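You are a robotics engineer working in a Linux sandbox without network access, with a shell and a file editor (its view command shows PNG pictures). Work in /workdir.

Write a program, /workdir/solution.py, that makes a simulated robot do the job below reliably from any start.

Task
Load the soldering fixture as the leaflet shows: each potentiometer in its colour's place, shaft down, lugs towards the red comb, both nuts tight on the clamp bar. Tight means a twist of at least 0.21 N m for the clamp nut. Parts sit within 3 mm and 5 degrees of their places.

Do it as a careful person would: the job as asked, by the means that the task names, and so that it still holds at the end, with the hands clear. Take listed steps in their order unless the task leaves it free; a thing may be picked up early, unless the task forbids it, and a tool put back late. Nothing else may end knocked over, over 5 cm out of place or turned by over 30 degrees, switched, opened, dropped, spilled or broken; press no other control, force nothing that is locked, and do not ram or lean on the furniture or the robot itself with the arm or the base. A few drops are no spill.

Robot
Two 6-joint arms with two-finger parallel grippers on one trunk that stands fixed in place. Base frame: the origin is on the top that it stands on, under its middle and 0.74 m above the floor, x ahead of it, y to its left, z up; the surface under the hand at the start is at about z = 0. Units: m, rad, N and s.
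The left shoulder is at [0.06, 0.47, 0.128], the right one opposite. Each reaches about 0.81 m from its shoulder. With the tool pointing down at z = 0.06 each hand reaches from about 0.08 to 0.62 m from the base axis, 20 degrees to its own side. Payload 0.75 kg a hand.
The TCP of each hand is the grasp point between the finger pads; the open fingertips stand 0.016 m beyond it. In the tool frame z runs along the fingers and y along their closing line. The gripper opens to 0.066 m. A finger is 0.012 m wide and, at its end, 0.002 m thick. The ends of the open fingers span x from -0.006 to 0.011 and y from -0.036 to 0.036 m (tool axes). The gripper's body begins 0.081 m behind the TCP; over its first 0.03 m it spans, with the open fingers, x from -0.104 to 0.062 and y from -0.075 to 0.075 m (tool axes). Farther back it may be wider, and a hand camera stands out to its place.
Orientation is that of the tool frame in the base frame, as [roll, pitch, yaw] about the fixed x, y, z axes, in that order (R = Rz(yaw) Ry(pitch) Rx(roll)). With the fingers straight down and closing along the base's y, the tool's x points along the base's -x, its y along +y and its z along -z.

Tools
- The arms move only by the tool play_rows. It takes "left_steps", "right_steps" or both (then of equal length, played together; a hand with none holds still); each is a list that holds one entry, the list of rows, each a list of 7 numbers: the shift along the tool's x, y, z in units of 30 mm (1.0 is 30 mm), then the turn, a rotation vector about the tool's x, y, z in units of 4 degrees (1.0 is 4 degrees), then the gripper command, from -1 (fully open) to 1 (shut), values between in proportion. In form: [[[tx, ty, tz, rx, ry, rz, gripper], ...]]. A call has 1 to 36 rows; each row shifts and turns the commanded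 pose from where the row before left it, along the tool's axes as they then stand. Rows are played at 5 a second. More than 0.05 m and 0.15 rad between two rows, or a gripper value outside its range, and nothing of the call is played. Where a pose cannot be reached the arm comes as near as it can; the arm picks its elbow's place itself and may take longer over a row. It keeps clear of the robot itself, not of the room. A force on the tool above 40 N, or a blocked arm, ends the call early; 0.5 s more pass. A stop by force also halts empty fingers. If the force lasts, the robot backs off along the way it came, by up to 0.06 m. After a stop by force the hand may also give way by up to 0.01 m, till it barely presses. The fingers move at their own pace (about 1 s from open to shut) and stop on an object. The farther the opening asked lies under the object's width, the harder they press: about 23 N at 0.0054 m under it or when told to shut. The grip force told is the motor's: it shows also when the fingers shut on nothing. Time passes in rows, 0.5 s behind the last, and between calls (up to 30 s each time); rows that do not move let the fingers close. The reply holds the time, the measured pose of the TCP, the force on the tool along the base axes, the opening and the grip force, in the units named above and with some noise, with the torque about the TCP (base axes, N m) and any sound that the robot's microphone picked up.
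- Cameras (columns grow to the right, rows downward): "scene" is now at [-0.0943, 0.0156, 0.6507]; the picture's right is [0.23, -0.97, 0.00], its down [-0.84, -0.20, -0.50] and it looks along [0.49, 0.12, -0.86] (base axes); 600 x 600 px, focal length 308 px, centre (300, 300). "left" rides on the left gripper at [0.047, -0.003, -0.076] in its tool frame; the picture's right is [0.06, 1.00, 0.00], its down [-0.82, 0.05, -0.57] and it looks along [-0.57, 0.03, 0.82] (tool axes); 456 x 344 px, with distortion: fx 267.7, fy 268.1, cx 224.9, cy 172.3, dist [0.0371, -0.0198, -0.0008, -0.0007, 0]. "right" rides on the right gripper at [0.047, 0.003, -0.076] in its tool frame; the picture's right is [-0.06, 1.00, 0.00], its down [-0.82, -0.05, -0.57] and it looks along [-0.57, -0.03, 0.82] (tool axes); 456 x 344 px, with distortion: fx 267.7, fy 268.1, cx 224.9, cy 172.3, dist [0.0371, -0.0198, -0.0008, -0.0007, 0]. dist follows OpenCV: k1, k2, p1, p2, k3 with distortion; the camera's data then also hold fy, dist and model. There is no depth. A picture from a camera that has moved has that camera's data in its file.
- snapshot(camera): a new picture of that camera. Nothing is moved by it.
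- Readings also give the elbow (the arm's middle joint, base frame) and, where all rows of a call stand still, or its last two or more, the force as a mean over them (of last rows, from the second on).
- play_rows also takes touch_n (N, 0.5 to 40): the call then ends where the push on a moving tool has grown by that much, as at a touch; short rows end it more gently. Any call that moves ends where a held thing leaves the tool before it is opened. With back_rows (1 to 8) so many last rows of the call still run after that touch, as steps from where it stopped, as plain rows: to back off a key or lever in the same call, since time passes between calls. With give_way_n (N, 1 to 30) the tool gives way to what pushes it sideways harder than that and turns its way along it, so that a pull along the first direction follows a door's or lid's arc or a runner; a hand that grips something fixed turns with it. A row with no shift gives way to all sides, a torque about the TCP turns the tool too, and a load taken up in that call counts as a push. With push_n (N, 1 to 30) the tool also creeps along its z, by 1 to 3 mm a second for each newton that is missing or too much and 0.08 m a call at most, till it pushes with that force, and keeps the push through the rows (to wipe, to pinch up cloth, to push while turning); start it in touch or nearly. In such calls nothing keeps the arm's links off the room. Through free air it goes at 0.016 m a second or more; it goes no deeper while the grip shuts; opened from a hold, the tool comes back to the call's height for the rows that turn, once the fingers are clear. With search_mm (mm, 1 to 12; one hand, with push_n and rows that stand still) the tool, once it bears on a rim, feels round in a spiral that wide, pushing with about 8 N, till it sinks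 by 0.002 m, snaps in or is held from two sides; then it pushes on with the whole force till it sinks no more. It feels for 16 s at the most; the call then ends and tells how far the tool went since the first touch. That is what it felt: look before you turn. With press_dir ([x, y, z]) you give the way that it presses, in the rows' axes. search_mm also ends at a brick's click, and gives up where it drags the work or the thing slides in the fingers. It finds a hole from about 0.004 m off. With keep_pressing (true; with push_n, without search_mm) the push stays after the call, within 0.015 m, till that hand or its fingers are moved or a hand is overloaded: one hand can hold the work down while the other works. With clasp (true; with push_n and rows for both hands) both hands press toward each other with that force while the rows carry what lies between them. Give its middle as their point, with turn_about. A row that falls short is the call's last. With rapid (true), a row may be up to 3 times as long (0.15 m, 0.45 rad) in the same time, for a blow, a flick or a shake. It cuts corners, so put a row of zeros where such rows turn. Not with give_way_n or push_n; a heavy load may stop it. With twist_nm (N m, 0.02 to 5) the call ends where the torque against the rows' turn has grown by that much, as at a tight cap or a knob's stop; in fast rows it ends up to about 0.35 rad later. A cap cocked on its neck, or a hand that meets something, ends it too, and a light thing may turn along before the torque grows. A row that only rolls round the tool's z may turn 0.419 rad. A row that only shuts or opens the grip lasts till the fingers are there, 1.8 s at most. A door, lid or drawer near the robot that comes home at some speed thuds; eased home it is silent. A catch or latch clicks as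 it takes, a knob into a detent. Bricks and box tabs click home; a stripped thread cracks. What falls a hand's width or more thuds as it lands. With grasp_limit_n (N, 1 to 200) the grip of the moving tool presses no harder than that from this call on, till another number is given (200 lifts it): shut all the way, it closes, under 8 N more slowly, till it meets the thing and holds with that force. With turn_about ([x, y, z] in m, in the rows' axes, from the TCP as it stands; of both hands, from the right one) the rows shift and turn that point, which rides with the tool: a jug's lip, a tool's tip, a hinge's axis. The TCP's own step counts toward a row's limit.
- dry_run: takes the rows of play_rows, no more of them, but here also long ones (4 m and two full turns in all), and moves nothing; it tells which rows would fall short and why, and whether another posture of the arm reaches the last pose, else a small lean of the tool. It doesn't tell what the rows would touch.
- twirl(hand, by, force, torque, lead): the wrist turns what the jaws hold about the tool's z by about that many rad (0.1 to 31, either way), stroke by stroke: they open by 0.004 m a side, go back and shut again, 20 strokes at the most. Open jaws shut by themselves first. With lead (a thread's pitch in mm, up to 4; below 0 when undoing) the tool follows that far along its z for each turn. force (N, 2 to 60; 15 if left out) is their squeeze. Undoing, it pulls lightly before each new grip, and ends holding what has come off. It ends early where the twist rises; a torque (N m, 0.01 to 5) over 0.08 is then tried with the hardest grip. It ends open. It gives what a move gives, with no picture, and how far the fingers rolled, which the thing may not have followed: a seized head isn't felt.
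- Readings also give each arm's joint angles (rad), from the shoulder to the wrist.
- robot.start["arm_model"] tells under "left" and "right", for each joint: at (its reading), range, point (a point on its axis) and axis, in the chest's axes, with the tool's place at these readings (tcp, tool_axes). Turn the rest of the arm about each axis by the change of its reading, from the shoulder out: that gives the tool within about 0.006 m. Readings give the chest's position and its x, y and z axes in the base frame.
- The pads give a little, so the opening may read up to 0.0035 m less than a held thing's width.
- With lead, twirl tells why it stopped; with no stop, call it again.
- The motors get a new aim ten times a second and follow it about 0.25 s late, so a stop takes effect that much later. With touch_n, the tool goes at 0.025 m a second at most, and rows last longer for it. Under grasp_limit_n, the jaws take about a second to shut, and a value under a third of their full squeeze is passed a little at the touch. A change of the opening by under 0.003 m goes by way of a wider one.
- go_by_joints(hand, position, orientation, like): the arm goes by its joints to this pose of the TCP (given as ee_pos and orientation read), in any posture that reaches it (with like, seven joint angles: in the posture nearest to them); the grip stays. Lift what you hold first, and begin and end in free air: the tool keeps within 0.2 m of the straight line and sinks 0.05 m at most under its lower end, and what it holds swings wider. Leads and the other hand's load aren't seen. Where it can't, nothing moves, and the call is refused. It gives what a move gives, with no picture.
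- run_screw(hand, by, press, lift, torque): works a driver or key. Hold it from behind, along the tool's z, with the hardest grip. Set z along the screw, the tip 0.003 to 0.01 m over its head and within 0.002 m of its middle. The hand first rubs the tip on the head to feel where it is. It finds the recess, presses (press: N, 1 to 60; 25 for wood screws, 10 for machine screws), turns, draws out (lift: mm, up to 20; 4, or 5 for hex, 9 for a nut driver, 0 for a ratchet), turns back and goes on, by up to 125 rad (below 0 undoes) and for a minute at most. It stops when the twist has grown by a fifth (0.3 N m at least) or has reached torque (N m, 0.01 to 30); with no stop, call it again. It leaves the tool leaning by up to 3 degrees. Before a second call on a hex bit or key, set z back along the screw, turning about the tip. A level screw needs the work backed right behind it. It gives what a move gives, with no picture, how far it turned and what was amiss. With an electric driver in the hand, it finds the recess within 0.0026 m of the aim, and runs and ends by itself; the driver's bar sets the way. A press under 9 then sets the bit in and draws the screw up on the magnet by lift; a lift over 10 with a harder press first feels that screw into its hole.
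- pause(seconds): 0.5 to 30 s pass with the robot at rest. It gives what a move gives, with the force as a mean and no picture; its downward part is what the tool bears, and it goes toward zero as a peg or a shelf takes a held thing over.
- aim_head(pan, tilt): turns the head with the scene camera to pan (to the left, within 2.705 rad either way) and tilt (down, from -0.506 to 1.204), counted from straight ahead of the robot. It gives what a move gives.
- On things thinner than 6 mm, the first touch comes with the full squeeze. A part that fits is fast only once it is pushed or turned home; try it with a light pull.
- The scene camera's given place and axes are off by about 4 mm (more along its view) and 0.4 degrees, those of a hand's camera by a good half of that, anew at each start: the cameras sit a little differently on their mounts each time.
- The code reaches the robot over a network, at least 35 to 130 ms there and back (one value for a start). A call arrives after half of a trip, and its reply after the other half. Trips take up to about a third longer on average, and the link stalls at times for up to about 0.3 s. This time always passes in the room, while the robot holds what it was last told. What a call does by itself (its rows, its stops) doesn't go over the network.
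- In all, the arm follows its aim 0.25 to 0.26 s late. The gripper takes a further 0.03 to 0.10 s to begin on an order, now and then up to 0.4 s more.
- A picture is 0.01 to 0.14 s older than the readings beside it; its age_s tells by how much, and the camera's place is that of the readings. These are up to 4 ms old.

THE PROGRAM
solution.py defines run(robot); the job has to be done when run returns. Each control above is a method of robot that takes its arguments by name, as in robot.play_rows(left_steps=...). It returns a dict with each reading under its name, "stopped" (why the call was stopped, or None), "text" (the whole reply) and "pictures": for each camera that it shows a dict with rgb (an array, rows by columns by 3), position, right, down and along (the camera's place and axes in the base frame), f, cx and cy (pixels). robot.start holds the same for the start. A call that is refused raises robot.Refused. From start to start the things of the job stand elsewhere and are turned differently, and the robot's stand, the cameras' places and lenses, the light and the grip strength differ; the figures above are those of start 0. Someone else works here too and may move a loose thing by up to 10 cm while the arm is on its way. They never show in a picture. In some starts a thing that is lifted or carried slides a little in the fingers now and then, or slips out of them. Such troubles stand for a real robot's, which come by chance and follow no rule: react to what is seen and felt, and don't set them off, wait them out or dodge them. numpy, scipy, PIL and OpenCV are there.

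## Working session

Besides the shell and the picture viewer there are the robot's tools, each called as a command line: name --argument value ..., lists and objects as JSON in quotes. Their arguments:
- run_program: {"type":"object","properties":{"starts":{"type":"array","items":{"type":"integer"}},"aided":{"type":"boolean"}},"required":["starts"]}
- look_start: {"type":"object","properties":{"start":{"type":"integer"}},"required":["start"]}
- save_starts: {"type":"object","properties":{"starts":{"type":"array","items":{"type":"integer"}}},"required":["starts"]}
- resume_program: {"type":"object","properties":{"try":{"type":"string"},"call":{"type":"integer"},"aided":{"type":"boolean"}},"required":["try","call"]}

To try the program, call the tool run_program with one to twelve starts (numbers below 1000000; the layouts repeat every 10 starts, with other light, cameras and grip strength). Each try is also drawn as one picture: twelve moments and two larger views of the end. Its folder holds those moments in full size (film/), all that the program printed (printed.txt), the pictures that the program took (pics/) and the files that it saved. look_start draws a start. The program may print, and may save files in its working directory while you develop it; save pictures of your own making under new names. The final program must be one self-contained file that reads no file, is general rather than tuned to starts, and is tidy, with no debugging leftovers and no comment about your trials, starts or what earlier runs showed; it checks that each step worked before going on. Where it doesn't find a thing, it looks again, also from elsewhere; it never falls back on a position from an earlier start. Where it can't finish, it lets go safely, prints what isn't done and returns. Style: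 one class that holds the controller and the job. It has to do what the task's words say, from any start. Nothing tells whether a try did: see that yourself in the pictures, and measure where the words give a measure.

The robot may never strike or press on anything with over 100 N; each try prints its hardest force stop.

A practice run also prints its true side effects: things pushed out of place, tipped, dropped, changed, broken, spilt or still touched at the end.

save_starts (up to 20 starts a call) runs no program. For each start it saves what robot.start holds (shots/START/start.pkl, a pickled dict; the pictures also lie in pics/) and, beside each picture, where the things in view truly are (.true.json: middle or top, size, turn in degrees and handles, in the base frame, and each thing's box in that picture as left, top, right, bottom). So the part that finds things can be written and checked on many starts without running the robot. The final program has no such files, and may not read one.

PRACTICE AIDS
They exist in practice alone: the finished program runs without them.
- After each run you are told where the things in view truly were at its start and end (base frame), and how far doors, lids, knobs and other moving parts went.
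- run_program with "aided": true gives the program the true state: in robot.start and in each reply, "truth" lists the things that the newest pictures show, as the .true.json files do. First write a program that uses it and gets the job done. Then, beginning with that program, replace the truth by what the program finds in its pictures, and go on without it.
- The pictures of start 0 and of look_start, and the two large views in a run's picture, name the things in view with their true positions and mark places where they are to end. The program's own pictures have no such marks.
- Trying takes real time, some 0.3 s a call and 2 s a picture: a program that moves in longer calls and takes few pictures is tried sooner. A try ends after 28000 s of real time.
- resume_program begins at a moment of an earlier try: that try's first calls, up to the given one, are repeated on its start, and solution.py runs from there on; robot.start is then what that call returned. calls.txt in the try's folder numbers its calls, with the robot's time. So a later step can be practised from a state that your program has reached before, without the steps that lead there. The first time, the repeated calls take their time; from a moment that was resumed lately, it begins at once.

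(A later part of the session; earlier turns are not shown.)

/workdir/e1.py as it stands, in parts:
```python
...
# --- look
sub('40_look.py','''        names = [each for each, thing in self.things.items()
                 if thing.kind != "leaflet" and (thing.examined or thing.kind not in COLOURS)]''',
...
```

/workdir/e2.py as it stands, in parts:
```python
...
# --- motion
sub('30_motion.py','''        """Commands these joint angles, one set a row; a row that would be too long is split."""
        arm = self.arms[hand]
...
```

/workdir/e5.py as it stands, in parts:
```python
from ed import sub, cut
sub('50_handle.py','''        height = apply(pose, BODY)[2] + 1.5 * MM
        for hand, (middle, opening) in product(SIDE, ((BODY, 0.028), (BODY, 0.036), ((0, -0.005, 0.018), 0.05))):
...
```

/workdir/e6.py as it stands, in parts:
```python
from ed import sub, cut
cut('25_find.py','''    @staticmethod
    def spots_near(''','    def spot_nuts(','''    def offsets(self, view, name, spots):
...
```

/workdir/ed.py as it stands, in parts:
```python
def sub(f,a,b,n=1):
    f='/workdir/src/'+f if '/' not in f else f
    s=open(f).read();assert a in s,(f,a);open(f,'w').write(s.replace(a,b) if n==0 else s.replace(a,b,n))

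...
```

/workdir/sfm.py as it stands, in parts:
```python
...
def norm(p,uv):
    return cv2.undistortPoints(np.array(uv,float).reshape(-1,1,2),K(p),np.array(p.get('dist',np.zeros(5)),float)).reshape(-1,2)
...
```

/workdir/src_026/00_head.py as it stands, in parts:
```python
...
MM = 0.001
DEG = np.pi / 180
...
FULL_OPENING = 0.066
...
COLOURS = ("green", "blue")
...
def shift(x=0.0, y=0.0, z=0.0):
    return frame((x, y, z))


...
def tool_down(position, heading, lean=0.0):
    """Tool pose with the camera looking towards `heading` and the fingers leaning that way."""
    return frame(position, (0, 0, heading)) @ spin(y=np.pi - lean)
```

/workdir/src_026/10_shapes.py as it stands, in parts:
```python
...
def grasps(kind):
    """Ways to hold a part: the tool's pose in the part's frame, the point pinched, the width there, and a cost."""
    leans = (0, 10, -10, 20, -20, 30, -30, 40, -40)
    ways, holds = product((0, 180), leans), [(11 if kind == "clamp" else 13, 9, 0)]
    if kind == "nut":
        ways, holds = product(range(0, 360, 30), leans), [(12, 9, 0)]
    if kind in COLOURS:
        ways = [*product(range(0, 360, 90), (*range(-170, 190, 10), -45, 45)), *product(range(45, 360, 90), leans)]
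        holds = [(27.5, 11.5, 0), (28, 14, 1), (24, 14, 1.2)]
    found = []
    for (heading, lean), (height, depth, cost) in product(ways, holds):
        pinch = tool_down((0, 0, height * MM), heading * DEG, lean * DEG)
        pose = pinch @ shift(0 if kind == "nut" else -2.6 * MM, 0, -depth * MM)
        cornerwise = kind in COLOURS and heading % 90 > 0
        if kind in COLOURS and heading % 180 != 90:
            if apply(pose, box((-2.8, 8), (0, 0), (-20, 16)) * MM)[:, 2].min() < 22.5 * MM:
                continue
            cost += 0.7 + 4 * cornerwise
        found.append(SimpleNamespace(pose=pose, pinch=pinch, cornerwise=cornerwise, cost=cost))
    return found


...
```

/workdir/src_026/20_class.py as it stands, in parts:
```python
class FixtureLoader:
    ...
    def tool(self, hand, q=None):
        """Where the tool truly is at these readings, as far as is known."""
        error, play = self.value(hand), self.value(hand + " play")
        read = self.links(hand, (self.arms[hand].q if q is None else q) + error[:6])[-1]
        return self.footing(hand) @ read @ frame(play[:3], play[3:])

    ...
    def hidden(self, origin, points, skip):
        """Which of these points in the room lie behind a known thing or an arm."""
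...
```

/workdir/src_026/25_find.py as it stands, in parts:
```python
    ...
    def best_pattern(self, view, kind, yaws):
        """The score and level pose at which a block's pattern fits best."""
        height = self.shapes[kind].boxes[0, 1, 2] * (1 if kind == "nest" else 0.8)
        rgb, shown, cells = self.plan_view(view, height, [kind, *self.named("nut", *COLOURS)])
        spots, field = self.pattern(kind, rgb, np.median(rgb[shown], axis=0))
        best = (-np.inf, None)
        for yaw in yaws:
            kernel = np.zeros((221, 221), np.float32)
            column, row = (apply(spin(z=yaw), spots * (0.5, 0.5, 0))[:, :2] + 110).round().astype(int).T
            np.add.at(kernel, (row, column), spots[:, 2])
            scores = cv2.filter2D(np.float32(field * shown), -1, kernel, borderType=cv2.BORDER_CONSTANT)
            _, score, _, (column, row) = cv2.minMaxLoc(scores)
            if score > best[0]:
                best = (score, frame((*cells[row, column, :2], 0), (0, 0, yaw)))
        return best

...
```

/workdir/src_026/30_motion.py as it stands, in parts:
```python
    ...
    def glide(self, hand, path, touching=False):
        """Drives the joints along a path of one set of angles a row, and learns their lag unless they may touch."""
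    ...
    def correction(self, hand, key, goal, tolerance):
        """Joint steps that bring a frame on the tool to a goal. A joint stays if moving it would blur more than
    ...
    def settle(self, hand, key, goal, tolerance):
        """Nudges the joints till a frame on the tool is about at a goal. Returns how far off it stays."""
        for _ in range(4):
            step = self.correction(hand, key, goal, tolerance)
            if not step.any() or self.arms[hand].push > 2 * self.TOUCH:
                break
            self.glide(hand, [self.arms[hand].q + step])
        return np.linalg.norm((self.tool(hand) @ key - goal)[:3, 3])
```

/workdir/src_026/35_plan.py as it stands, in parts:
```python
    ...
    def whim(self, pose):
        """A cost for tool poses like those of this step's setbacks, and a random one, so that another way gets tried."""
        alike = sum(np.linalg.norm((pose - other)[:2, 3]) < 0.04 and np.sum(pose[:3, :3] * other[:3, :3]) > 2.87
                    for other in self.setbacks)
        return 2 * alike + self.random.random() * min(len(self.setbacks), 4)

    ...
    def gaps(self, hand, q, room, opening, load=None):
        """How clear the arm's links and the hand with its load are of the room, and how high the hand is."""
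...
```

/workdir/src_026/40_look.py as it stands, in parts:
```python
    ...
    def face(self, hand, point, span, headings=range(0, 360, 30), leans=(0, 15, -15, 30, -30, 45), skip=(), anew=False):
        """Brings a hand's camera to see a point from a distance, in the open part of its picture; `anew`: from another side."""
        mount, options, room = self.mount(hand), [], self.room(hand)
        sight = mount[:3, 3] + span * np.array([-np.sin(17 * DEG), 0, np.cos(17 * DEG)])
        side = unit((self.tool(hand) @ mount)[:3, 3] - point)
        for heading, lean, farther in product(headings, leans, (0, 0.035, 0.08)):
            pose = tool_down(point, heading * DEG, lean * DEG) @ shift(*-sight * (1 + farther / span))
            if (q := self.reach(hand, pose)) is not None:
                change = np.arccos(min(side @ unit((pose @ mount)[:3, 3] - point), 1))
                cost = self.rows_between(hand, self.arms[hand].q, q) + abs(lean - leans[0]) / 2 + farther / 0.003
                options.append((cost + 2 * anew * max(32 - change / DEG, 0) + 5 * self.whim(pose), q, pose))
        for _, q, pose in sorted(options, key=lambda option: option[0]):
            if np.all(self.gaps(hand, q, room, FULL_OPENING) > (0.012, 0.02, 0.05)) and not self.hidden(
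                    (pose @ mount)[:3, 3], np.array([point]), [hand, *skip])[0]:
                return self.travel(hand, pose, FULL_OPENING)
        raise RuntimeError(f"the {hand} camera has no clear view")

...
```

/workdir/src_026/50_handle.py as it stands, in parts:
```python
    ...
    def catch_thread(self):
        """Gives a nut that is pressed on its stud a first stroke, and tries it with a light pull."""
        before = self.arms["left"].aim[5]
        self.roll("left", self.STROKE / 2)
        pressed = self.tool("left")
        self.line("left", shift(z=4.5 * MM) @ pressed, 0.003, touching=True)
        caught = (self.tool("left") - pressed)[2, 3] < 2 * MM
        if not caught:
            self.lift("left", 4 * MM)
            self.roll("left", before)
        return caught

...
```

```bash
cd /workdir && for r in 31 33 36 40; do echo == $r; grep STROKE runs/026_start$r/printed.txt | cut -c1-330; done; cat cpl.py; cat ed.py; cat dev.py
```

```text
== 31
[611 983s] STROKE False 0.03/26.9 0.05/26.9 0.09/26.9 0.01/26.9 0.04/26.9 0.06/26.9 0.04/26.9 0.01/26.9 0.02/26.9 0.04/26.9 0.04/26.9 0.03/26.9 0.04/26.9 0.03/26.9 0.03/26.9 0.05/26.9 0.02/26.9 0.05/26.9 0.05/26.9 0.04/26.9 0.07/26.9 0.07/26.9
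[642 1013s] STROKE True 0.03/26.9 0.02/26.9 0.05/26.9 0.06/26.9 0.06/26.9 0.02/26.9 0.01/26.9 0.03/26.9 -0.01/26.9 0.05/26.9 0.03/26.9 0.01/26.9 0.03/26.9 0.04/26.9 0.05/26.9 0.08/26.9 0.05/26.9 0.10/26.9 0.22/26.9 0.27/26.9 0.39/26.9 0.43/27.2
[673 1047s] STROKE False 0.12/28.8 0.16/28.8 0.14/28.8 0.15/28.5 0.16/28.5 0.15/28.5 0.12/26.9 0.16/26.9 0.17/26.9 0.19/26.9 0.22/26.9 0.19/26.9 0.18/26.9 0.22/26.9 0.23/26.9 0.25/26.9 0.25/26.9 0.30/26.9 0.28/26.9 0.31/26.9 0.31/26.9 0.33/26.9
[689 1065s] STROKE True 0.31/26.9 0.32/26.9 0.36/26.9 0.36/26.9 0.36/26.9 0.39/26.9 0.36/26.9 0.39/26.9 0.36/26.9 0.44/26.9
[699 1079s] STROKE True 0.44/28.2
== 33
[626 1071s] STROKE False 0.06/28.2 0.03/28.2 0.03/28.2 0.02/28.1 0.02/28.1 0.04/28.1 0.01/28.1 0.01/28.1 0.07/28.0 0.04/28.0 0.05/28.0 0.03/28.0 0.05/28.0 0.04/28.0 0.08/28.0 0.04/28.0 0.05/28.0 0.06/28.0 0.05/28.0 0.06/28.0 0.07/28.0 0.02/27.8
[654 1098s] STROKE True 0.05/27.0 0.05/27.0 0.05/27.0 0.02/27.0 0.05/27.0 0.04/27.0 0.08/27.0 0.07/27.0 0.04/27.0 0.06/26.9 0.06/26.9 0.08/26.9 0.04/26.9 0.08/26.9 0.05/26.9 0.08/26.9 0.15/26.9 0.27/26.9 0.35/26.9 0.44/26.9
[685 1130s] STROKE False 0.12/28.3 0.13/28.3 0.15/28.3 0.14/28.3 0.16/28.3 0.13/28.3 0.14/28.1 0.14/28.1 0.17/28.1 0.23/28.1 0.18/28.0 0.18/28.0 0.26/28.0 0.22/28.0 0.22/28.0 0.19/28.0 0.25/28.0 0.29/28.0 0.30/28.0 0.28/28.0 0.31/28.0 0.29/28.0
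[702 1149s] STROKE True 0.30/27.1 0.32/27.1 0.35/27.1 0.36/27.1 0.35/27.1 0.39/27.1 0.41/27.1 0.40/27.1 0.46/27.1
[717 1168s] STROKE False 0.27/26.9 0.38/26.9 -0.01/23.8
[728 1180s] STROKE True 0.16/27.5 0.49/26.9
== 36
[677 1189s] STROKE False 0.01/28.9 0.05/28.9 0.05/28.9 0.04/28.9 0.05/28.9 0.03/28.9 0.06/28.9 0.07/28.9 0.04/28.9 0.06/28.9 0.03/28.9 0.05/28.9 0.03/28.9 0.05/28.9 0.05/28.9 0.01/28.5 0.06/27.7 0.11/27.3 0.08/26.9 0.10/26.9 0.07/26.9 0.03/26.9
[704 1214s] STROKE False 0.03/27.7 0.02/27.7 0.04/27.7 0.05/27.7 0.04/27.7 0.04/27.7 0.03/27.7 -0.04/27.3 0.03/26.9 0.03/26.9 0.05/26.9 0.03/26.9 0.04/26.9 0.06/26.9 0.07/26.9 0.05/26.9 0.05/26.9 0.09/26.9 0.09/26.9 0.06/26.9 0.14/26.9 0.13/26.9
[716 1226s] STROKE True 0.20/26.9 0.25/26.9 0.38/26.9 0.50/26.9
[747 1258s] STROKE False 0.15/28.5 0.15/28.5 0.14/28.5 0.16/28.5 0.20/28.5 0.16/28.5 0.21/28.5 0.18/28.5 0.21/28.5 0.19/28.5 0.19/28.5 0.27/28.5 0.27/28.5 0.25/28.5 0.26/28.5 0.28/28.5 0.29/28.5 0.30/28.5 0.31/28.5 0.31/28.5 0.32/28.5 0.35/28.5
[763 1276s] STROKE True 0.37/27.7 0.36/27.7 0.34/27.7 0.40/27.7 0.36/27.7 0.41/27.7 0.40/28.1
[776 1294s] STROKE True 0.54/28.1
== 40
[563 959s] STROKE False 0.04/26.7 0.04/26.7 0.02/26.8 0.05/26.8 0.03/26.8 -0.01/26.8 0.07/26.8 0.06/26.8 0.05/26.8 0.03/26.7 0.06/26.7 0.04/26.7 0.04/26.7 0.05/26.7 0.03/26.7 0.06/26.7 0.04/26.8 0.03/26.8 0.04/26.8 0.05/26.8 0.05/26.8 0.00/26.8
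[583 979s] STROKE True 0.03/27.1 0.03/27.1 0.05/27.1 0.05/27.0 0.05/27.0 0.05/27.0 0.07/27.0 0.02/27.0 0.02/27.0 0.08/27.0 0.12/26.9 0.26/26.9 0.34/26.8 0.44/26.8
[616 1011s] STROKE False 0.09/28.3 0.05/27.4 0.03/27.4 0.08/27.3 0.04/27.3 0.10/27.2 0.10/27.2 0.06/27.2 0.06/27.2 0.07/27.1 0.06/27.1 0.09/27.1 0.10/27.0 0.11/27.0 0.10/27.0 0.09/27.0 0.07/26.9 0.08/26.9 0.10/26.9 0.10/26.9 0.12/26.8 0.11/26.8
[641 1036s] STROKE True 0.12/27.6 0.13/27.6 0.10/27.5 0.14/26.9 0.08/26.9 0.12/26.9 0.11/26.9 0.18/26.9 0.11/26.8 0.12/26.8 0.13/26.8 0.12/26.8 0.13/26.8 0.12/26.8 0.14/26.8 0.14/26.8 0.49/26.9
[651 1049s] STROKE True 0.54/28.3
import pickle,sys,glob,numpy as np
from types import SimpleNamespace
src=''.join(open(f).read() for f in sorted(glob.glob('/workdir/src/[0-9]*.py')))
open('/workdir/built.py','w').write(src)
exec(compile(src,'/workdir/built.py','exec'))
np.set_printoptions(precision=2,suppress=True,linewidth=200)
def mm(T):
    t=twist_of(T);return ' '.join(f'{v:.1f}' for v in np.r_[t[:3]*1e3,t[3:]/DEG])
def load(run,cp):
    start,calls,d=pickle.load(open(glob.glob(f'/workdir/runs/{run}/cp_{cp}.pkl')[0],'rb'))
    L=FixtureLoader(SimpleNamespace(start=start));d.pop("tries",0);d.__setitem__("setbacks",[]) if isinstance(d["setbacks"],int) else 0;L.__dict__.update(d);return L
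def sub(f,a,b,n=1):
    f='/workdir/src/'+f if '/' not in f else f
    s=open(f).read();assert a in s,(f,a);open(f,'w').write(s.replace(a,b) if n==0 else s.replace(a,b,n))

def cut(f,a,b,new):
    f='/workdir/src/'+f;s=open(f).read();i=s.index(a);j=s.index(b,i) if b else len(s);open(f,'w').write(s[:i]+new+s[j:])

# ---------------------------------------------------------------- development only
import pickle, time, os, traceback, functools
np.set_printoptions(precision=2, suppress=True, linewidth=200)
class Recorder:
    def __init__(self, robot, start=None, calls=0):
        self._r = robot; self.log = []; self.start = start or robot.start; self.Refused = robot.Refused; self.calls = calls; self.t = 0; self.last = robot.start
    def __getattr__(self, name):
        f = getattr(self._r, name)
        def call(**k):
            self.calls += 1
            try: r = f(**k)
            except self.Refused as e:
                self.log.append((name, k, {'refused': str(e)})); print('REFUSED', name, e); raise
            self.t = r.get('t', self.t)
            if 't' in r: self.last = r
            if r.get('stopped') or name == 'twirl' or 'sound' in r.get('text', '') or 'heard' in r.get('text', ''):
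                print('   !!', name, [l for l in r['text'].splitlines() if not l.startswith(('left_', 'right_', 'chest', 'head', 'left joints', 'right joints'))])
            self.log.append((name, k, r)); return r
        return call
    def save(self):
        pickle.dump((self.start, self.log), open('log.pkl', 'wb'))
def overlay(L, view, sc=2):
    im = cv2.resize((255*(view.rgb.clip(0,255)/255)**0.7).astype(np.uint8)[...,::-1], None, fx=sc, fy=sc, interpolation=cv2.INTER_CUBIC)
    for e in L.edges:
        if e.view is view:
            for i, p in enumerate(e.pixel):
                ok = e.trust[i] > 0.2 and abs(e.miss[i]) < e.rough[i]
                cv2.circle(im, tuple(np.int32(((p+.5)*sc-.5)*16).tolist()), 12, (0,255,0) if ok else (0,0,255), -1, cv2.LINE_AA, 4)
    return im
def mm(T): 
    t = twist_of(T); return ' '.join(f'{v:.2f}' for v in np.r_[t[:3]*1e3, t[3:]/DEG])
class Dev(FixtureLoader):
    fits = 0
    def say(self, *a): print(f'[{self.robot.calls} {self.robot.t:.0f}s]', *a, flush=True)
    def view(self, camera):
        v = super().view(camera); v.call = self.robot.calls; return v
    def fit(self, views, names, *s):
        before = {h: self.tool(h) for h in SIDE}; loc = {n: self.local_pose(n) for n in names if self.things[n].hand}
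        m = super().fit(views, names, *s); self.fits += 1
        cams = [v.camera for v in views]
        self.say('  fit', self.fits, cams, {k: round(float(x), 2) for k, x in m.items()},
                 *[f'd{h[0]} {mm(inverse(before[h]) @ self.tool(h))}' for h in SIDE if h in cams],
                 *[f'| in hand {mm(inverse(p) @ self.local_pose(n))}' for n, p in loc.items() if 'finger' not in n])
        for v in views: cv2.imwrite(f'f{self.fits:03d}_{v.camera}.jpg', overlay(self, v), [cv2.IMWRITE_JPEG_QUALITY, 88])
        return m
    def glide(self, hand, path, touching=False):
        super().glide(hand, path, touching)
        self.say('  glide', hand[0], len(path), 'touch' if touching else '', 'dq', (self.arms[hand].q - path[-1])*1e3, 'miss mm', ((self.tool(hand) - self.tool(hand, path[-1]))[:3, 3])*1e3, 'F', self.robot.last[hand + '_wrist_force'])
    def settle(self, hand, key, goal, tolerance):
        r = super().settle(hand, key, goal, tolerance); self.say(' settled', mm(inverse(goal) @ self.tool(hand) @ key)); return r
    def line(self, hand, pose, pace=0.012, touching=False):
        super().line(hand, pose, pace, touching); n = self.load_of(hand)
        if touching and n: self.say(' touched', n, mm(inverse(pose @ self.local_pose(n)) @ self.pose(n)), 'z', round(self.pose(n)[2, 3]*1e3, 1), 'push', self.arms[hand].push)
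    def release(self, name, pose, spread):
        self.say('release', name, mm(inverse(pose) @ self.pose(name))); super().release(name, pose, spread)
    def grip(self, hand, opening):
        super().grip(hand, opening); self.say('  grip', hand, opening, self.arms[hand].opening, self.robot.last[hand + '_grip_force'])
    def plan(self, name, step, skip=()):
        t = time.time(); m = super().plan(name, step, skip)
        if m is None or skip: self.say('plan', name, skip, bool(m), round(time.time() - t, 1)); return m
        self.say('plan', name, mm(self.pose(name)), m.hand, 'grasp', mm(m.grasp.pose), 'seat' if m.spot is None else 'spot ' + mm(m.spot), round(time.time() - t, 1)); return m
    def route(self, hand, goal, margin, scatter):
        t = time.time(); r = super().route(hand, goal, margin, scatter)
        self.say('  route', hand, margin, r and len(r), self.tool(hand, goal)[:3, 3]*1e3, goal, round(time.time() - t, 1)); return r
    def checkpoint(self, tag):
        d = {k: v for k, v in self.__dict__.items() if k not in ('robot', 'shapes', 'surface', 'edges')}
        pickle.dump((self.robot.start, self.robot.calls, d), open(f'cp_{self.robot.calls}.pkl', 'wb')); self.say('CHECKPOINT', tag, self.robot.calls)
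    def advance(self):
        self.checkpoint('advance %d' % sum(s.done for s in self.todo)); self.robot.save(); super().advance()
    def recover(self):
        self.checkpoint('recover'); self.robot.save(); super().recover()
    def find_fixture(self):
        if 'plate' not in self.things: super().find_fixture()
    def blocker(self, name, step):
        r = super().blocker(name, step); self.say('BLOCKER', name, r); return r
    def catch_thread(self):
        r = super().catch_thread(); self.say('CATCH', r); return r
    def feel_stroke(self):
        n = len(self.robot.log); r = super().feel_stroke()
        self.say('STROKE', r, ' '.join('%.2f/%.1f' % (x['left_wrist_torque'][2], x['left_opening']*1e3) for _, _, x in self.robot.log[n:])); return r
    def sits(self, step):
        r = super().sits(step); self.say('SITS', step.part, r, mm(inverse(self.pose(step.base) @ step.seat) @ self.pose(step.part))); return r
    def survey(self):
        super().survey(); self.say('SURVEY', {n: (self.pose(n)[:3, 3]*1e3).round().tolist() for n, t in self.things.items() if not t.seated})
    def identify(self, views, name):
        r = super().identify(views, name); self.say('identify', name, r, mm(self.pose(name))); return r
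def revive(robot, path):
    start, calls, d = pickle.load(open(path, 'rb')); R = Recorder(robot, start, calls); L = Dev(R); L.__dict__.update(d); return L
def run(robot):
    L = revive(robot, RESUME) if RESUME else Dev(Recorder(robot))
    try: experiment(L)
    except Exception: print(traceback.format_exc())
    L.robot.save()
```

```bash
cd /workdir && grep CHECKPOINT runs/026_start31/printed.txt | tail -7; head -c 900 shots/0/pics/*scene*.true.json; echo; for r in 32 34 35 37 39; do echo == $r; grep STROKE runs/026_start$r/printed.txt | sed -E 's#/[0-9.]+##g; s/ 0\././g' | cut -c1-200; done; for r in runs/025_start*; do echo == $r; grep STROKE $r/printed.txt | sed -E 's#/[0-9.]+##g; s/ 0\././g' | cut -c1-200; done
```

```text
[402 649s] CHECKPOINT recover 402
[406 660s] CHECKPOINT advance 10 406
[463 749s] CHECKPOINT advance 11 463
[520 849s] CHECKPOINT advance 12 520
[583 954s] CHECKPOINT advance 13 583
[644 1016s] CHECKPOINT advance 14 644
[691 1068s] CHECKPOINT advance 15 691
{"time_s": 0.0, "things": [{"name": "nest bar", "centre": [0.205, -0.105, 0.013], "size": [0.306, 0.028, 0.025], "yaw": -4.0, "tilt": 0, "foot_top_z": [0.0, 0.025], "box": [362, 285, 401, 415]}, {"name": "clamp bar", "centre": [0.225, -0.197, 0.007], "size": [0.306, 0.014, 0.014], "yaw": 13.0, "tilt": 0, "foot_top_z": [0.0, 0.014], "box": [409, 286, 444, 418]}, {"name": "lead comb", "centre": [0.294, -0.278, 0.014], "size": [0.266, 0.014, 0.028], "yaw": -177.0, "tilt": 0, "foot_top_z": [0.0, 0.028], "box": [453, 276, 473, 383]}, {"name": "green potentiometer", "centre": [0.141, 0.342, 0.016], "size": [0.016, 0.028, 0.032], "yaw": 21.0, "tilt": 0, "foot_top_z": [0.0, 0.032], "box": [176, 320, 190, 330]}, {"name": "green potentiometer", "centre": [0.395, 0.313, 0.016], "size": [0.016, 0.028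, 0.032], "yaw": 61.0, "tilt": 0, "foot_top_z": [0.0, 0.032], "box": [227, 239, 239, 251]}, {"name": 
== 32
[660 1187s] STROKE False.04.03.05.04.06.05.03.02.05.06.05.03.03.04.06.07.08.06.02.02.06.04
[689 1214s] STROKE True.01.04.04.07.07.05.11.05.04.06.04.04.04.07.06.13.25.27.39.44
[721 1248s] STROKE True.13.14.10.15.17.12.15.21.14.20.22.26.21.26.20.22.27.29.26.26.28.33
[733 1264s] STROKE True.21.58
== 34
[709 1211s] STROKE False.07.06.04.02.01.00.07.06.05.04.04.02.05.04.04.05.05.04.06.06.05.02
[737 1237s] STROKE True.03.02.05 -0.01.03.05.06.02.02.03.04.07.05.03.08.05.11.13.23.34.46
[769 1269s] STROKE False.15.14.14.15.17.12.14.16.19.25.21.21.26.24.25.28.27.30.26.31.30.31
[782 1283s] STROKE True.32.35.35.38.38.41.43
[796 1302s] STROKE True.21.16.53
== 35
[722 1231s] STROKE False.04.04.03.05.02.02.04.06.00.01.05.05.05.03.05.05.07.02.04.05.03.03
[741 1250s] STROKE True.05.01.06.04.06.05.08.04.05.07.15.22.32.44
[772 1282s] STROKE False.02.02.03.09.09.07.03.09.14.04.14.06.10.06.12.09.09.09.11.13.11.11
[794 1305s] STROKE True.15.13.11.10.11.08.06.12.13.12.17.12.14.17.14.48
[804 1319s] STROKE True.40
== 37
[601 1026s] STROKE False.04.07.02.05.03.01.01.02.06.07.04.05.04.05.00.05.01.05.03.05.05.04
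[631 1055s] STROKE False.04.03.04.07.01.00.04.05.03.05.08.05.04.06.08.07.06.06.09.18.24.38
[639 1065s] STROKE True.45
[670 1100s] STROKE False.11.17.17.11.19.16.16.17.22.22.23.25.23.22.28.28.28.31.27.31.30.34
[683 1116s] STROKE True.33.27.29.35.35.36.43
[693 1132s] STROKE True.51
== 39
[574 1008s] STROKE False.05.04.05.03.04.02.05.07.04.06.03.00.04.01.06.08.02.07.03.05.06.04
[602 1036s] STROKE False.04.01.03.02.06.01.08.06.04.02.04.03.04.00.04.06.15.24.31.37.17.39
[611 1048s] STROKE True.53
[644 1086s] STROKE True.10.12.16.16.21.20.16.17.20.17.23.24.22.26.29.27.25.31.29.35.28.31
[670 1128s] STROKE True.66
== runs/025_start21
== runs/025_start22
[643 1256s] STROKE False.04.01.01.05.05.02.02.04.04.05.04.05.05.00.02.01.04.05.05.07.08.10
[668 1280s] STROKE True.04.05.00.01.03.00.05.05.07.07.05.06.06.02.12.14.19.32.29.39.66
[686 1308s] STROKE True.29.43
[716 1342s] STROKE False.11.14.24.17.21.19.24.23.27.26.22.25.28.24.30.31.33.34.38.37.34.39
[726 1354s] STROKE True.39.40.43
[743 1378s] STROKE True.37.38.98
[759 1403s] STROKE True.35
== runs/025_start23
== runs/025_start24
[580 997s] STROKE False.03.04.06.04.06.04.04.07.02.04.02.03.04.07.04.04.07.09.01.06.03.05
[608 1023s] STROKE False.05.02.00.08.06.06.05.00.03.02.11.05.05.05.10.00.08.05.06.08.05.05
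[621 1038s] STROKE True.06.13.20.21.35.49
[655 1074s] STROKE True.11.06.11.14.14.16.20.18.20.16.20.20.24.19.23.26.28.27.25.27.29.34
[667 1091s] STROKE True.21.22.58
== runs/025_start25
[554 897s] STROKE False.06.01.04.03.01.05.02.07.07 -0.01.00.04.05.02 -0.02.03.07.04.07.02.03.04
[572 915s] STROKE True.07.04.04.02.04.02.02.03.05.08.22.29.45
[604 946s] STROKE False.03.05.04.06.06.07.04.05.02.05.07.08.07.03.07.04.08.05.09.05.10.06
[625 965s] STROKE True.09.09.05.07.09.13.07.13.14.08.09.12.15.18.13.19.50
[639 983s] STROKE True.06.36.43
== runs/025_start26
[501 847s] STROKE False.02.05.03.04.06.03.05.05.03.02.07.01.04.04.06.06.05.04.03.08.02.04
[530 873s] STROKE False.04.07.05.02.04.03.06.05.05.04.06.04.07.03.04.05.04.08.17.22.34.42
[536 881s] STROKE True.46
[572 920s] STROKE False.08.09.12.14.14.16.21.18.18.20.22.23.24.26.20.30.28.31.34.30.34.35
[583 932s] STROKE True.35.34.34.39.40.40.46
[596 950s] STROKE True.43
== runs/025_start27
== runs/025_start28
[549 938s] STROKE False.01.03.01.05.04.06.07.03.03.01.05.04.04.00.03.01.06.04.05.02.10.05
[575 963s] STROKE False.06.03.04.04.03.06.05.04.02.03.07.03.03.03.08.03.05.06.10.05.18.25
[581 971s] STROKE True.27.40.39
[613 1006s] STROKE False.07.12.14.15.14 -0.03.17.17.18.21.20.23.23.22.25.25.25.24.28.29.28.31
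[631 1024s] STROKE True.33.33.35.33.27.36.35.39.40.42.40.45
[647 1044s] STROKE True -0.06.23.38
== runs/025_start29
[554 928s] STROKE False.06.06.02.05.02.07.00.01.02.04.01.05.02.01.06.04.02.04.04.01 -0.01.02
[579 951s] STROKE True.03.06.04.02.04.06.05.05.00.05.04.02.04.04.02.03.07.11.16.25.35.44
[614 987s] STROKE False.10.13.12.11.12.15.18.19.18.20.21.21.17.23.24.23.29.29.30.26.35.29
[628 1001s] STROKE True.33.32.32.31.42.40.44
[640 1019s] STROKE True.59
== runs/025_start30
[557 950s] STROKE False.04.06.04.06.03.06.02.04.06.04.03.03.02.06.04.01 -0.01.02.02.02.02.04
[579 972s] STROKE True.01.06.03.01 -0.01.06.02.04.04.06.09.18.22.41.55
[610 1003s] STROKE False.02.09.08.05.07.04.03.05.08.12.09.08.12.07.08.13.09.12.10.14.10.11
[633 1025s] STROKE True.13.12.15.09.10.12.13.09.14.11.15.10.18.11.17.17.13.52
[644 1040s] STROKE True.53
```

```bash
cd /workdir && grep -n -B14 "did not shut on" runs/026_start34/printed.txt | cut -c1-230; echo; grep -B9 "did not get round" runs/026_start39/printed.txt | cut -c1-200; echo; grep -B12 -A3 "stopped in row 1 " runs/026_start36/printed.txt | cut -c1-230 | head -24
```

```text
659-[419 745s]   fit 149 ['left', 'left'] {'blue 7': 0.83} dl 0.00 0.00 0.00 0.00 -0.00 -0.00
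660-[419 745s]   fit 150 ['left', 'left'] {'blue 7': 0.73} dl 0.00 0.00 0.01 0.00 -0.00 -0.00
661-[419 745s]   fit 151 ['left', 'left'] {'blue 7': 0.79} dl -0.01 0.01 -0.00 0.00 0.00 -0.00
662-[419 745s] identify blue 7 True 337.56 353.00 7.86 81.33 60.67 -81.45
663-[419 745s] plan blue 7 337.56 353.00 7.86 81.33 60.67 -81.45 left grasp -14.00 0.00 30.60 0.00 90.00 0.00 spot 194.00 220.00 8.00 69.28 69.28 -69.28 1.3
664-[420 749s]   grip left 0.027 0.0269 0.1
665-[420 749s]   route left 0.018000000000000002 2 [328.81 323.68  49.86] [-0.51  0.03  2.17  0.04  0.97  1.37] 0.0
666-[421 751s]   glide l 7  dq [ 0.33  0.84 -2.83 -1.59  5.97  1.95] miss mm [-0.25 -0.05  0.43] F [1.7, -0.5, 2.1]
667-[422 751s]   fit 152 ['left'] {'plate': 0.89, 'comb': 0.95, 'nest': 0.85, 'blue 7': 0.83} dl 0.12 0.07 0.23 0.01 0.06 -0.08
668-[423 754s]   glide l 5  dq [-0.14 -0.87 -0.6   2.42  0.41 -0.32] miss mm [0.37 0.16 0.4 ] F [-0.1, -0.6, 1.0]
669-[424 754s]   glide l 1  dq [ 0.25 -2.04  1.44  2.31 -2.62  0.03] miss mm [0.35 0.3  0.31] F [0.9, -0.3, 1.7]
670-[425 755s]   glide l 1  dq [-0.54 -1.42  1.21  3.36 -0.65  0.05] miss mm [-0.02  0.39  0.17] F [1.5, -0.1, 1.9]
671-[425 755s]  settled 0.38 -0.04 -0.12 -0.07 0.12 0.13
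672-[426 756s]   grip left 0 0.0202 25.7
673:trouble: the fingers did not shut on the blue part
--
680-[431 766s] SURVEY {'plate': [348.0, 129.0, 0.0], 'leaflet': [537.0, 131.0, -6.0], 'rack': [284.0, 446.0, 0.0], 'clamp': [271.0, -67.0, 0.0], 'blue 7': [338.0, 353.0, 8.0], 'nut 9': [423.0, 96.0, 0.0], 'nut 10': [111.0, 158.0, 
681-[431 766s] CHECKPOINT advance 9 431
682-[431 766s] plan blue 7 337.81 353.03 7.91 81.38 60.63 -81.51 left grasp -14.00 0.00 25.40 127.28 -0.00 127.28 spot 194.00 220.00 8.00 69.28 69.28 -69.28 1.6
683-[431 766s]   route left 0.018000000000000002 2 [330.52 328.7   49.92] [-0.49  0.03  2.17  0.04  0.97 -1.76] 0.1
684-[432 772s]   glide l 14  dq [-0.45  0.48 -1.46 -4.28 -1.45  0.36] miss mm [ 0.33 -1.11  0.21] F [0.6, -0.4, 1.3]
685-[433 772s]   fit 155 ['left'] {'plate': 1.0, 'rack': 1.0, 'blue 7': 0.84} dl 0.38 -0.13 0.13 -0.00 -0.09 -0.06
686-[434 774s]   glide l 1  dq [ 1.13 -4.5   5.84 -1.09 -6.34 -1.25] miss mm [-0.44  0.42 -0.02] F [0.8, -0.6, 1.9]
687-[435 775s]   glide l 4  dq [-3.57 -2.66  3.46  0.26 -2.32  0.12] miss mm [-1.05 -0.64  0.04] F [0.5, 0.1, 2.2]
688-[436 776s]   glide l 1  dq [-0.07  0.38 -0.05 -2.09  1.22 -1.46] miss mm [-0.39 -0.18 -0.1 ] F [-0.1, 0.2, 0.4]
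689-[437 777s]   glide l 1  dq [ 0.1  -0.23  0.76 -2.21  0.71  0.02] miss mm [-0.51 -0.07 -0.1 ] F [0.4, 0.7, 2.2]
690-[438 778s]   glide l 1  dq [-0.87  1.59  0.81  3.02  0.24 -4.64] miss mm [-0.39  0.42 -0.67] F [0.7, 0.9, 0.9]
691-[439 779s]   glide l 1  dq [-0.21  0.34 -0.07 -0.12  2.37 -3.38] miss mm [-0.46  0.15 -0.09] F [-1.4, 0.8, 0.5]
692-[439 779s]  settled -0.20 0.51 0.98 0.11 -0.40 -0.18
693-[440 780s]   grip left 0 0.0198 26.4
694:trouble: the fingers did not shut on the blue part

[647 1093s]   glide l 16  dq [-2.9  -9.4  21.66  0.86 -7.98 -0.7 ] miss mm [-2.32  1.07 -1.21] F [1.1, -1.5, 1.2]
[648 1093s]   fit 151 ['left'] {'plate': 1.0, 'clamp': 1.0, 'comb': 0.89, 'nest': 0.22, 'blue 7': 0.0, 'nut 10': 0.91} dl -0.04 -0.90 0.04 -0.39 0.02 -0.14
[649 1095s]   glide l 4  dq [-0.42 -3.56 10.13 -2.94 -3.35  0.98] miss mm [-1.34  0.63 -1.03] F [0.5, -1.1, 0.7]
[651 1099s]   glide l 1  dq [-0.21 -2.96 -3.93 -2.17  6.36 -5.43] miss mm [-0.64  0.01  2.83] F [5.7, -7.8, 0.5]
[652 1100s]   glide l 1  dq [-2.93 -1.17  2.33  4.81 -5.5  -0.19] miss mm [-0.25 -0.92 -0.02] F [5.3, -6.9, 1.7]
[653 1101s]   glide l 1  dq [-0.36 -8.77 16.55 -2.29 -7.68 -0.17] miss mm [-1.36  1.01 -0.08] F [0.9, -1.1, -2.2]
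[654 1102s]   glide l 1  dq [ 0.66 -1.02 -4.6  -0.15  2.39  0.65] miss mm [ 0.57 -0.29  1.96] F [-0.2, 0.5, -1.0]
[655 1103s]   glide l 1  dq [ -0.44   0.33  17.1   -0.88 -11.93  -2.15] miss mm [-1.04  0.92 -5.33] F [4.6, -7.5, 0.6]
[655 1103s]  settled -0.82 1.26 5.31 0.53 0.05 0.23
trouble: the fingers did not get round the right nut

[587 1055s]   glide l 5  dq [-3.89  6.08  5.56 -1.95 -2.23  5.44] miss mm [-2.35  1.26 -3.43] F [0.1, -0.2, -3.3]
[587 1055s]   route left 0.018000000000000002 3 [349.61 -17.97 101.94] [-1.04  0.83  0.69  0.02  1.62 -2.63] 0.4
[588 1063s]   glide l 31  dq [  1.93 -11.3   19.01   4.34  -5.94   1.24] miss mm [0.63 2.75 0.64] F [-3.9, 8.3, -1.0]
[589 1063s]   fit 194 ['left'] {'plate': 0.99, 'rack': 0.95, 'clamp': 0.92, 'comb': 0.94, 'nest': 0.81, 'green 2': 0.0, 'green 3': 0.23, 'green 4': 0.67, 'blue 7': 0.0, 'blue 8': 0.0, 'nut 10': 0.83, 'green 11': 0.0, 'blue 13': 0.
[590 1065s]   glide l 5  dq [ 0.13 -4.29 12.45  3.34 -9.11 -1.9 ] miss mm [ 0.41  0.75 -1.32] F [-0.6, 3.2, -0.4]
[591 1065s]   fit 195 ['left'] {'plate': 0.97, 'clamp': 0.91, 'comb': 0.91, 'nest': 0.83, 'green 2': 0.0, 'green 3': 0.27, 'green 4': 0.73, 'blue 7': 0.0, 'blue 8': 0.0, 'nut 10': 0.81, 'green 11': 0.17, 'blue 13': 0.23} dl 0.14 0
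[592 1067s]   glide l 1  dq [ 0.18  3.84 -3.35  0.39  2.78 -4.83] miss mm [ 0.13  0.12 -1.15] F [-3.0, 6.7, -2.0]
[592 1067s]  settled -0.10 -0.18 -1.12 -0.35 -0.04 0.29
[593 1068s]   glide l 4 touch dq [ -0.55   5.55 -20.35  -1.8   18.7   -4.09] miss mm [-0.5  -0.44  2.99] F [4.1, -7.7, 0.6]
[593 1068s]  touched nut 10 0.56 0.38 2.99 -0.14 -0.20 0.21 z 66.1 push 0.6
[595 1073s]   glide l 4 touch dq [-0.79  2.27 -5.9  -0.09  8.05 14.71] miss mm [-0.68  0.21  0.49] F [-4.4, 5.4, -21.9]
[595 1073s]  touched nut 10 0.03 -0.78 0.49 -0.21 0.14 -0.89 z 70.6 push -21.9
   !! play_rows ['t: 1074.5', 'stopped in row 1 (left hand): the held thing left the tool; the commanded pose is now the measured one']
trouble: the left arm stopped: stopped in row 1 (left hand): the held thing left the tool; the commanded pose is now the measured one
[597 1074s] CHECKPOINT recover 597
[599 1077s]   grip left 0.025 0.025 0.0
[601 1079s]   route left 0.018000000000000002 2 [330. 420. 280.] [-0.17 -0.27  1.69  0.01  1.73 -0.19] 0.1
```

```bash
cd /workdir && sed -n 695,745p runs/026_start34/printed.txt | cut -c1-200 | grep -v "route\|glide"; cat tile2.py; python - <<'E'
import cv2,numpy as np
ims=[cv2.imread(f'/workdir/runs/026_start34/f{n}_left.jpg') for n in (151,152,155)]
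cv2.imwrite('/workdir/tmp.jpg',np.hstack([i[60:560,200:720] for i in ims]))
E
```

```text
[440 780s] CHECKPOINT recover 440
[442 783s]   grip left 0.027800000000000002 0.0278 0.1
[445 790s]   fit 156 ['scene'] {'plate': 0.98, 'rack': 0.99, 'clamp': 0.96, 'comb': 0.75, 'nest': 0.46, 'nut 9': 1.0, 'nut 10': 1.0}
[445 790s]   fit 157 ['scene'] {'clamp': 0.97}
[445 790s] SURVEY {'plate': [348.0, 129.0, 0.0], 'leaflet': [537.0, 131.0, -6.0], 'rack': [284.0, 446.0, 0.0], 'clamp': [272.0, -67.0, 0.0], 'blue 7': [337.0, 354.0, 9.0], 'nut 9': [423.0, 96.0, 0.0],
[445 790s] CHECKPOINT advance 9 445
[445 790s] plan blue 7 336.74 353.74 8.62 82.23 60.25 -82.80 left grasp -14.00 0.00 25.40 127.28 -0.00 127.28 spot 494.00 496.00 8.00 69.28 69.28 -69.28 1.0
[447 796s]   fit 158 ['left'] {'plate': 0.97, 'rack': 1.0, 'blue 7': 0.8} dl 0.41 -0.22 -0.16 0.08 -0.06 0.04
[451 800s]  settled -0.35 0.32 -0.10 0.08 0.22 -0.02
[452 802s]   grip left 0 0.0157 26.0
[455 807s]   fit 159 ['left'] {'rack': 0.89, 'blue 7': 0.92} dl -0.01 -0.02 0.02 0.05 0.15 0.15 | in hand -0.74 -0.36 -2.42 -0.62 0.18 0.33
[455 807s]   fit 160 ['left'] {'blue 7': 1.0} dl -0.00 -0.00 0.00 0.00 -0.00 -0.02 | in hand -1.58 -0.66 0.25 -1.46 2.55 0.66
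[456 809s]  settled -0.55 1.36 -0.06 -0.28 0.03 0.46
[457 811s]  touched blue 7 -2.62 0.30 -0.37 0.03 -0.01 0.37 z 9.4 push 4.9
[458 812s]  touched blue 7 -4.38 3.28 -0.12 -0.12 0.09 0.54 z 9.4 push 6.3
[458 812s] release blue 7 -1.38 0.00 0.00 -0.12 0.09 0.54
[459 812s]   grip left 0.027 0.0269 0.9
[462 822s]   grip left 0.066 0.0656 0.0
[463 822s]   fit 161 ['left'] {} dl 0.00 0.00 0.00 0.00 0.00 0.00
[465 827s]   fit 162 ['left'] {'plate': 0.99, 'rack': 0.7} dl -0.16 -0.18 0.50 0.02 0.02 0.05
[465 827s]   fit 163 ['left', 'left'] {'blue 7': 0.79} dl 0.01 0.08 -0.04 0.01 0.01 0.02
[465 827s]   fit 164 ['left', 'left'] {'blue 7': 0.76} dl 0.03 0.10 -0.09 0.01 0.01 0.02
[465 827s]   fit 165 ['left', 'left'] {'blue 7': 0.79} dl 0.03 0.08 -0.09 0.00 0.01 0.02
[465 827s]   fit 166 ['left', 'left'] {'blue 7': 0.79} dl 0.01 0.09 -0.04 0.01 0.01 0.02
[465 827s]   fit 167 ['left', 'left'] {'blue 7': 0.82} dl 0.01 -0.02 -0.10 -0.03 0.01 0.00
[465 827s] identify blue 7 True 495.26 496.17 8.12 69.60 69.48 -69.93
[465 827s] plan blue 7 495.26 496.17 8.12 69.60 69.48 -69.93 left grasp -10.99 0.00 37.05 169.14 -0.00 61.56 seat 0.5
[466 831s]   grip left 0.027 0.0266 0.2
[469 840s]   fit 168 ['left'] {'rack': 0.93, 'blue 7': 0.97} dl 0.01 0.31 0.08 0.04 0.03 0.19
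import sys,cv2,numpy as np
# tile2.py cols run:call[:camera] ...  raw pictures by call number
import pickle,functools
@functools.lru_cache(1)
def lg(run): return pickle.load(open(f'runs/{run}/log.pkl','rb'))[1]
cols=int(sys.argv[1]);ims=[]
for a in sys.argv[2:]:
    run,c=a.split(':');run=run.replace('_','_start');p=lg(run)[int(c)-1][2]['pictures'];p=next(iter(p.values()))
    im=cv2.resize((255*(p['rgb']/255)**0.7).astype(np.uint8)[...,::-1],(456,344),interpolation=cv2.INTER_AREA);cv2.putText(im,a,(5,15),0,0.5,(0,255,255),1);ims.append(im)
while len(ims)%cols: ims.append(ims[0]*0)
cv2.imwrite('tmp.jpg',np.vstack([np.hstack(ims[i:i+cols]) for i in range(0,len(ims),cols)]))
```

View /workdir/tmp.jpg

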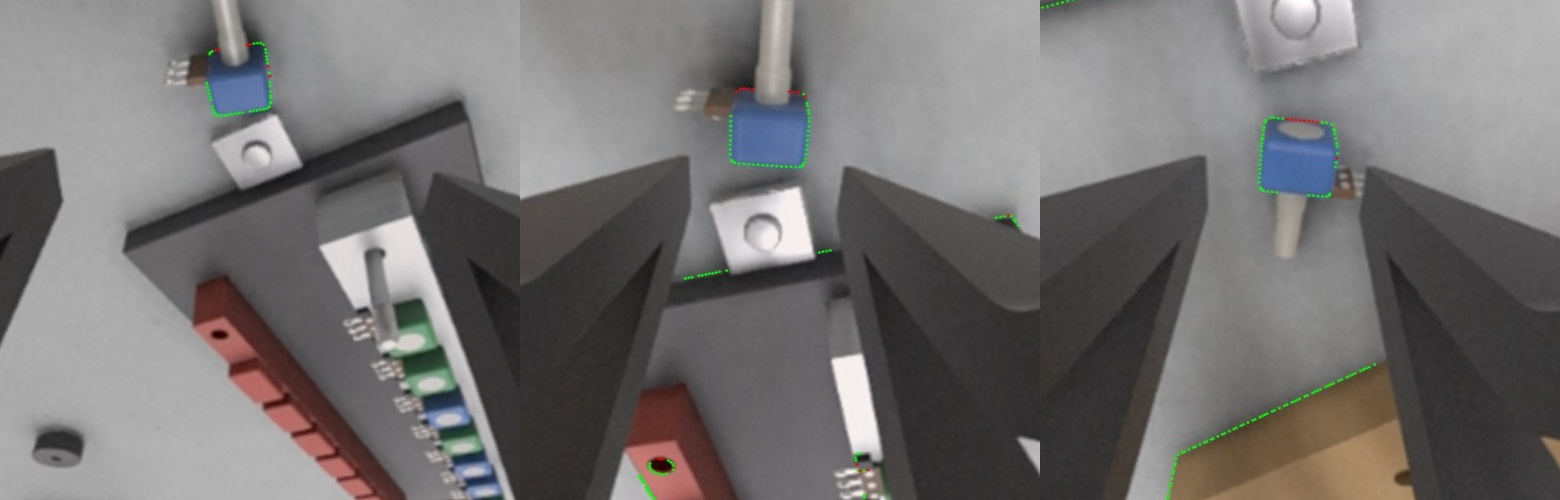

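```bash
cd /workdir && cat > e7.py <<'E'
from ed import *
sub('10_shapes.py','''        pinch = tool_down((0, 0, height * MM), heading * DEG, lean * DEG)
        pose = pinch @ shift(0 if kind == "nut" else -2.6 * MM, 0, -depth * MM)
        cornerwise = kind in COLOURS and heading % 90 > 0
        if kind in COLOURS and heading % 180 != 90:
''','''        over_lugs, cornerwise = kind in COLOURS and heading % 180 != 90, kind in COLOURS and heading % 90 > 0
        height += 2.5 * over_lugs * np.sin(lean * DEG) ** 2
        pinch = tool_down((0, 0, height * MM), heading * DEG, lean * DEG)
        pose = pinch @ shift(0 if kind == "nut" else -2.6 * MM, 0, -depth * MM)
        if over_lugs:
''')
sub('30_motion.py','''        for _ in range(4):
            step = self.correction(hand, key, goal, tolerance)
            if not step.any() or self.arms[hand].push > 2 * self.TOUCH:
                break
            self.glide(hand, [self.arms[hand].q + step])
        return np.linalg.norm((self.tool(hand) @ key - goal)[:3, 3])
''','''        for count in range(10):
            step, miss = self.correction(hand, key, goal, tolerance), np.linalg.norm((self.tool(hand) @ key - goal)[:3, 3])
            if not step.any() or self.arms[hand].push > 2 * self.TOUCH or miss < (count - 3) * 0.9 * MM or count == 9:
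                return miss
            self.glide(hand, [self.arms[hand].q + step])
''')
sub('25_find.py','''        best = (-np.inf, None)
        for yaw in yaws:''','''        field, best = np.float32(np.where(shown, field, 0 if kind == "nest" else 0.25)), (-np.inf, None)
        for yaw in yaws:''')
sub('25_find.py','np.float32(field * shown)','field')
sub('40_look.py','''                options.append((cost + 2 * anew * max(32 - change / DEG, 0) + 5 * self.whim(pose), q, pose))
        for _, q, pose in sorted(options, key=lambda option: option[0]):
            if np.all(self.gaps(hand, q, room, FULL_OPENING) > (0.012, 0.02, 0.05)) and not self.hidden(
                    (pose @ mount)[:3, 3], np.array([point]), [hand, *skip])[0]:
''','''                cost += 200 * self.hidden((pose @ mount)[:3, 3], np.array([point]), [hand, *skip])[0]
                options.append((cost + 2 * anew * max(32 - change / DEG, 0) + 5 * self.whim(pose), q, pose))
        for _, q, pose in sorted(options, key=lambda option: option[0]):
            if np.all(self.gaps(hand, q, room, FULL_OPENING) > (0.012, 0.02, 0.05)):
''')
sub('50_handle.py','''        caught = (self.tool("left") - pressed)[2, 3] < 2 * MM
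''','''        caught = (self.tool("left") - pressed)[2, 3] < 2 * MM or self.arms["left"].push < -2.5 * self.TOUCH
''')
E
python e7.py; grep -h -B1 "CATCH" runs/026_start*/printed.txt runs/025_start*/printed.txt | grep -v "^--" | paste - - | sed -E 's/.*touched//' | cut -c1-120
```

```text
 nut 9 0.10 -0.04 -4.29 0.02 -0.12 -0.75 z 63.9 push -19.7	[483 786s] CATCH True
 nut 10 0.00 -0.13 -4.33 -0.07 0.22 -0.80 z 64.9 push -17.2	[541 887s] CATCH True
 nut 9 -0.10 0.03 -4.18 0.05 0.05 -0.58 z 64.1 push -21.8	[509 943s] CATCH True
 nut 10 0.07 0.03 -4.40 0.02 0.06 -0.56 z 64.7 push -19.0	[591 1089s] CATCH True
 nut 10 0.02 -0.00 -4.39 -0.11 -0.02 -0.99 z 63.9 push -27.0	[481 827s] CATCH True
 nut 9 0.02 -0.02 -4.50 0.12 0.10 -0.56 z 65.5 push -3.4	[555 971s] CATCH True
 nut 9 -0.19 -0.00 -4.42 -0.02 0.09 -0.45 z 64.2 push -20.5	[579 1008s] CATCH True
 nut 10 -0.03 -0.01 -4.40 -0.23 -0.36 -0.47 z 64.3 push -5.8	[636 1106s] CATCH True
 nut 9 -0.29 0.03 -3.83 -0.15 0.35 -0.65 z 64.2 push -21.9	[584 1014s] CATCH True
 nut 18 -0.23 -0.05 -4.31 0.00 0.02 -0.40 z 64.9 push -20.7	[651 1132s] CATCH True
 nut 9 -0.21 -0.49 -3.77 -0.30 0.19 -0.28 z 64.6 push -16.0	[544 980s] CATCH True
 nut 10 0.13 -0.01 -4.29 -0.14 0.13 -0.24 z 64.7 push -17.9	[443 770s] CATCH True
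 nut 9 0.17 -0.13 -4.41 -0.32 0.23 -0.70 z 65.4 push -15.7	[523 917s] CATCH True
 nut 9 0.06 -0.17 -3.80 -0.16 -0.20 -1.08 z 65.7 push -25.7	[449 810s] CATCH True
 nut 10 -0.18 -0.06 -4.40 -0.12 0.06 -0.33 z 64.3 push -1.9	[500 907s] CATCH True
 nut 9 0.03 -0.08 -4.52 -0.20 0.15 -0.79 z 63.8 push -22.5	[432 754s] CATCH True
 nut 10 0.05 -0.03 -4.47 -0.28 0.24 -0.40 z 64.4 push 0.0	[492 858s] CATCH True
 nut 9 -0.18 0.05 -4.30 -0.03 0.06 -0.53 z 63.6 push -22.7	[507 1029s] CATCH True
 nut 10 0.08 -0.04 -4.51 -0.14 0.09 -0.63 z 64.9 push -1.1	[575 1162s] CATCH True
 nut 9 -0.16 -0.06 -4.34 -0.06 0.27 -0.99 z 64.2 push -20.6	[444 783s] CATCH True
 nut 10 -0.06 0.09 -4.44 -0.42 0.36 -0.45 z 64.4 push -0.6	[493 873s] CATCH True
 nut 9 -0.09 -0.25 -4.05 -0.13 0.04 -0.07 z 63.9 push -16.7	[446 731s] CATCH True
 nut 10 -0.17 -0.02 -4.40 -0.10 0.12 -0.80 z 65.6 push -25.2	[496 818s] CATCH True
 nut 9 -0.13 0.03 -4.19 -0.10 0.09 0.25 z 64.6 push -25.0	[385 665s] CATCH True
 nut 10 -0.03 -0.07 -4.48 -0.03 0.02 -0.37 z 66.0 push -14.2	[441 764s] CATCH True
 nut 10 -0.06 -0.11 -4.24 -0.13 0.08 -0.39 z 64.9 push -21.6	[420 728s] CATCH True
 nut 9 0.05 -0.07 -4.48 -0.32 -0.32 -0.50 z 63.4 push -4.9	[483 844s] CATCH True
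 nut 9 -0.06 -0.13 -4.17 -0.12 -0.05 -0.31 z 65.0 push -21.1	[442 757s] CATCH True
 nut 10 -0.14 -0.14 -4.47 -0.28 0.17 -0.32 z 64.5 push -1.9	[493 846s] CATCH True
 nut 12 0.13 -0.07 -4.59 0.18 -0.49 -0.13 z 64.5 push -19.3	[448 773s] CATCH True
 nut 10 0.02 0.13 -4.43 -0.22 0.21 -0.64 z 64.9 push -6.8	[496 863s] CATCH True
```

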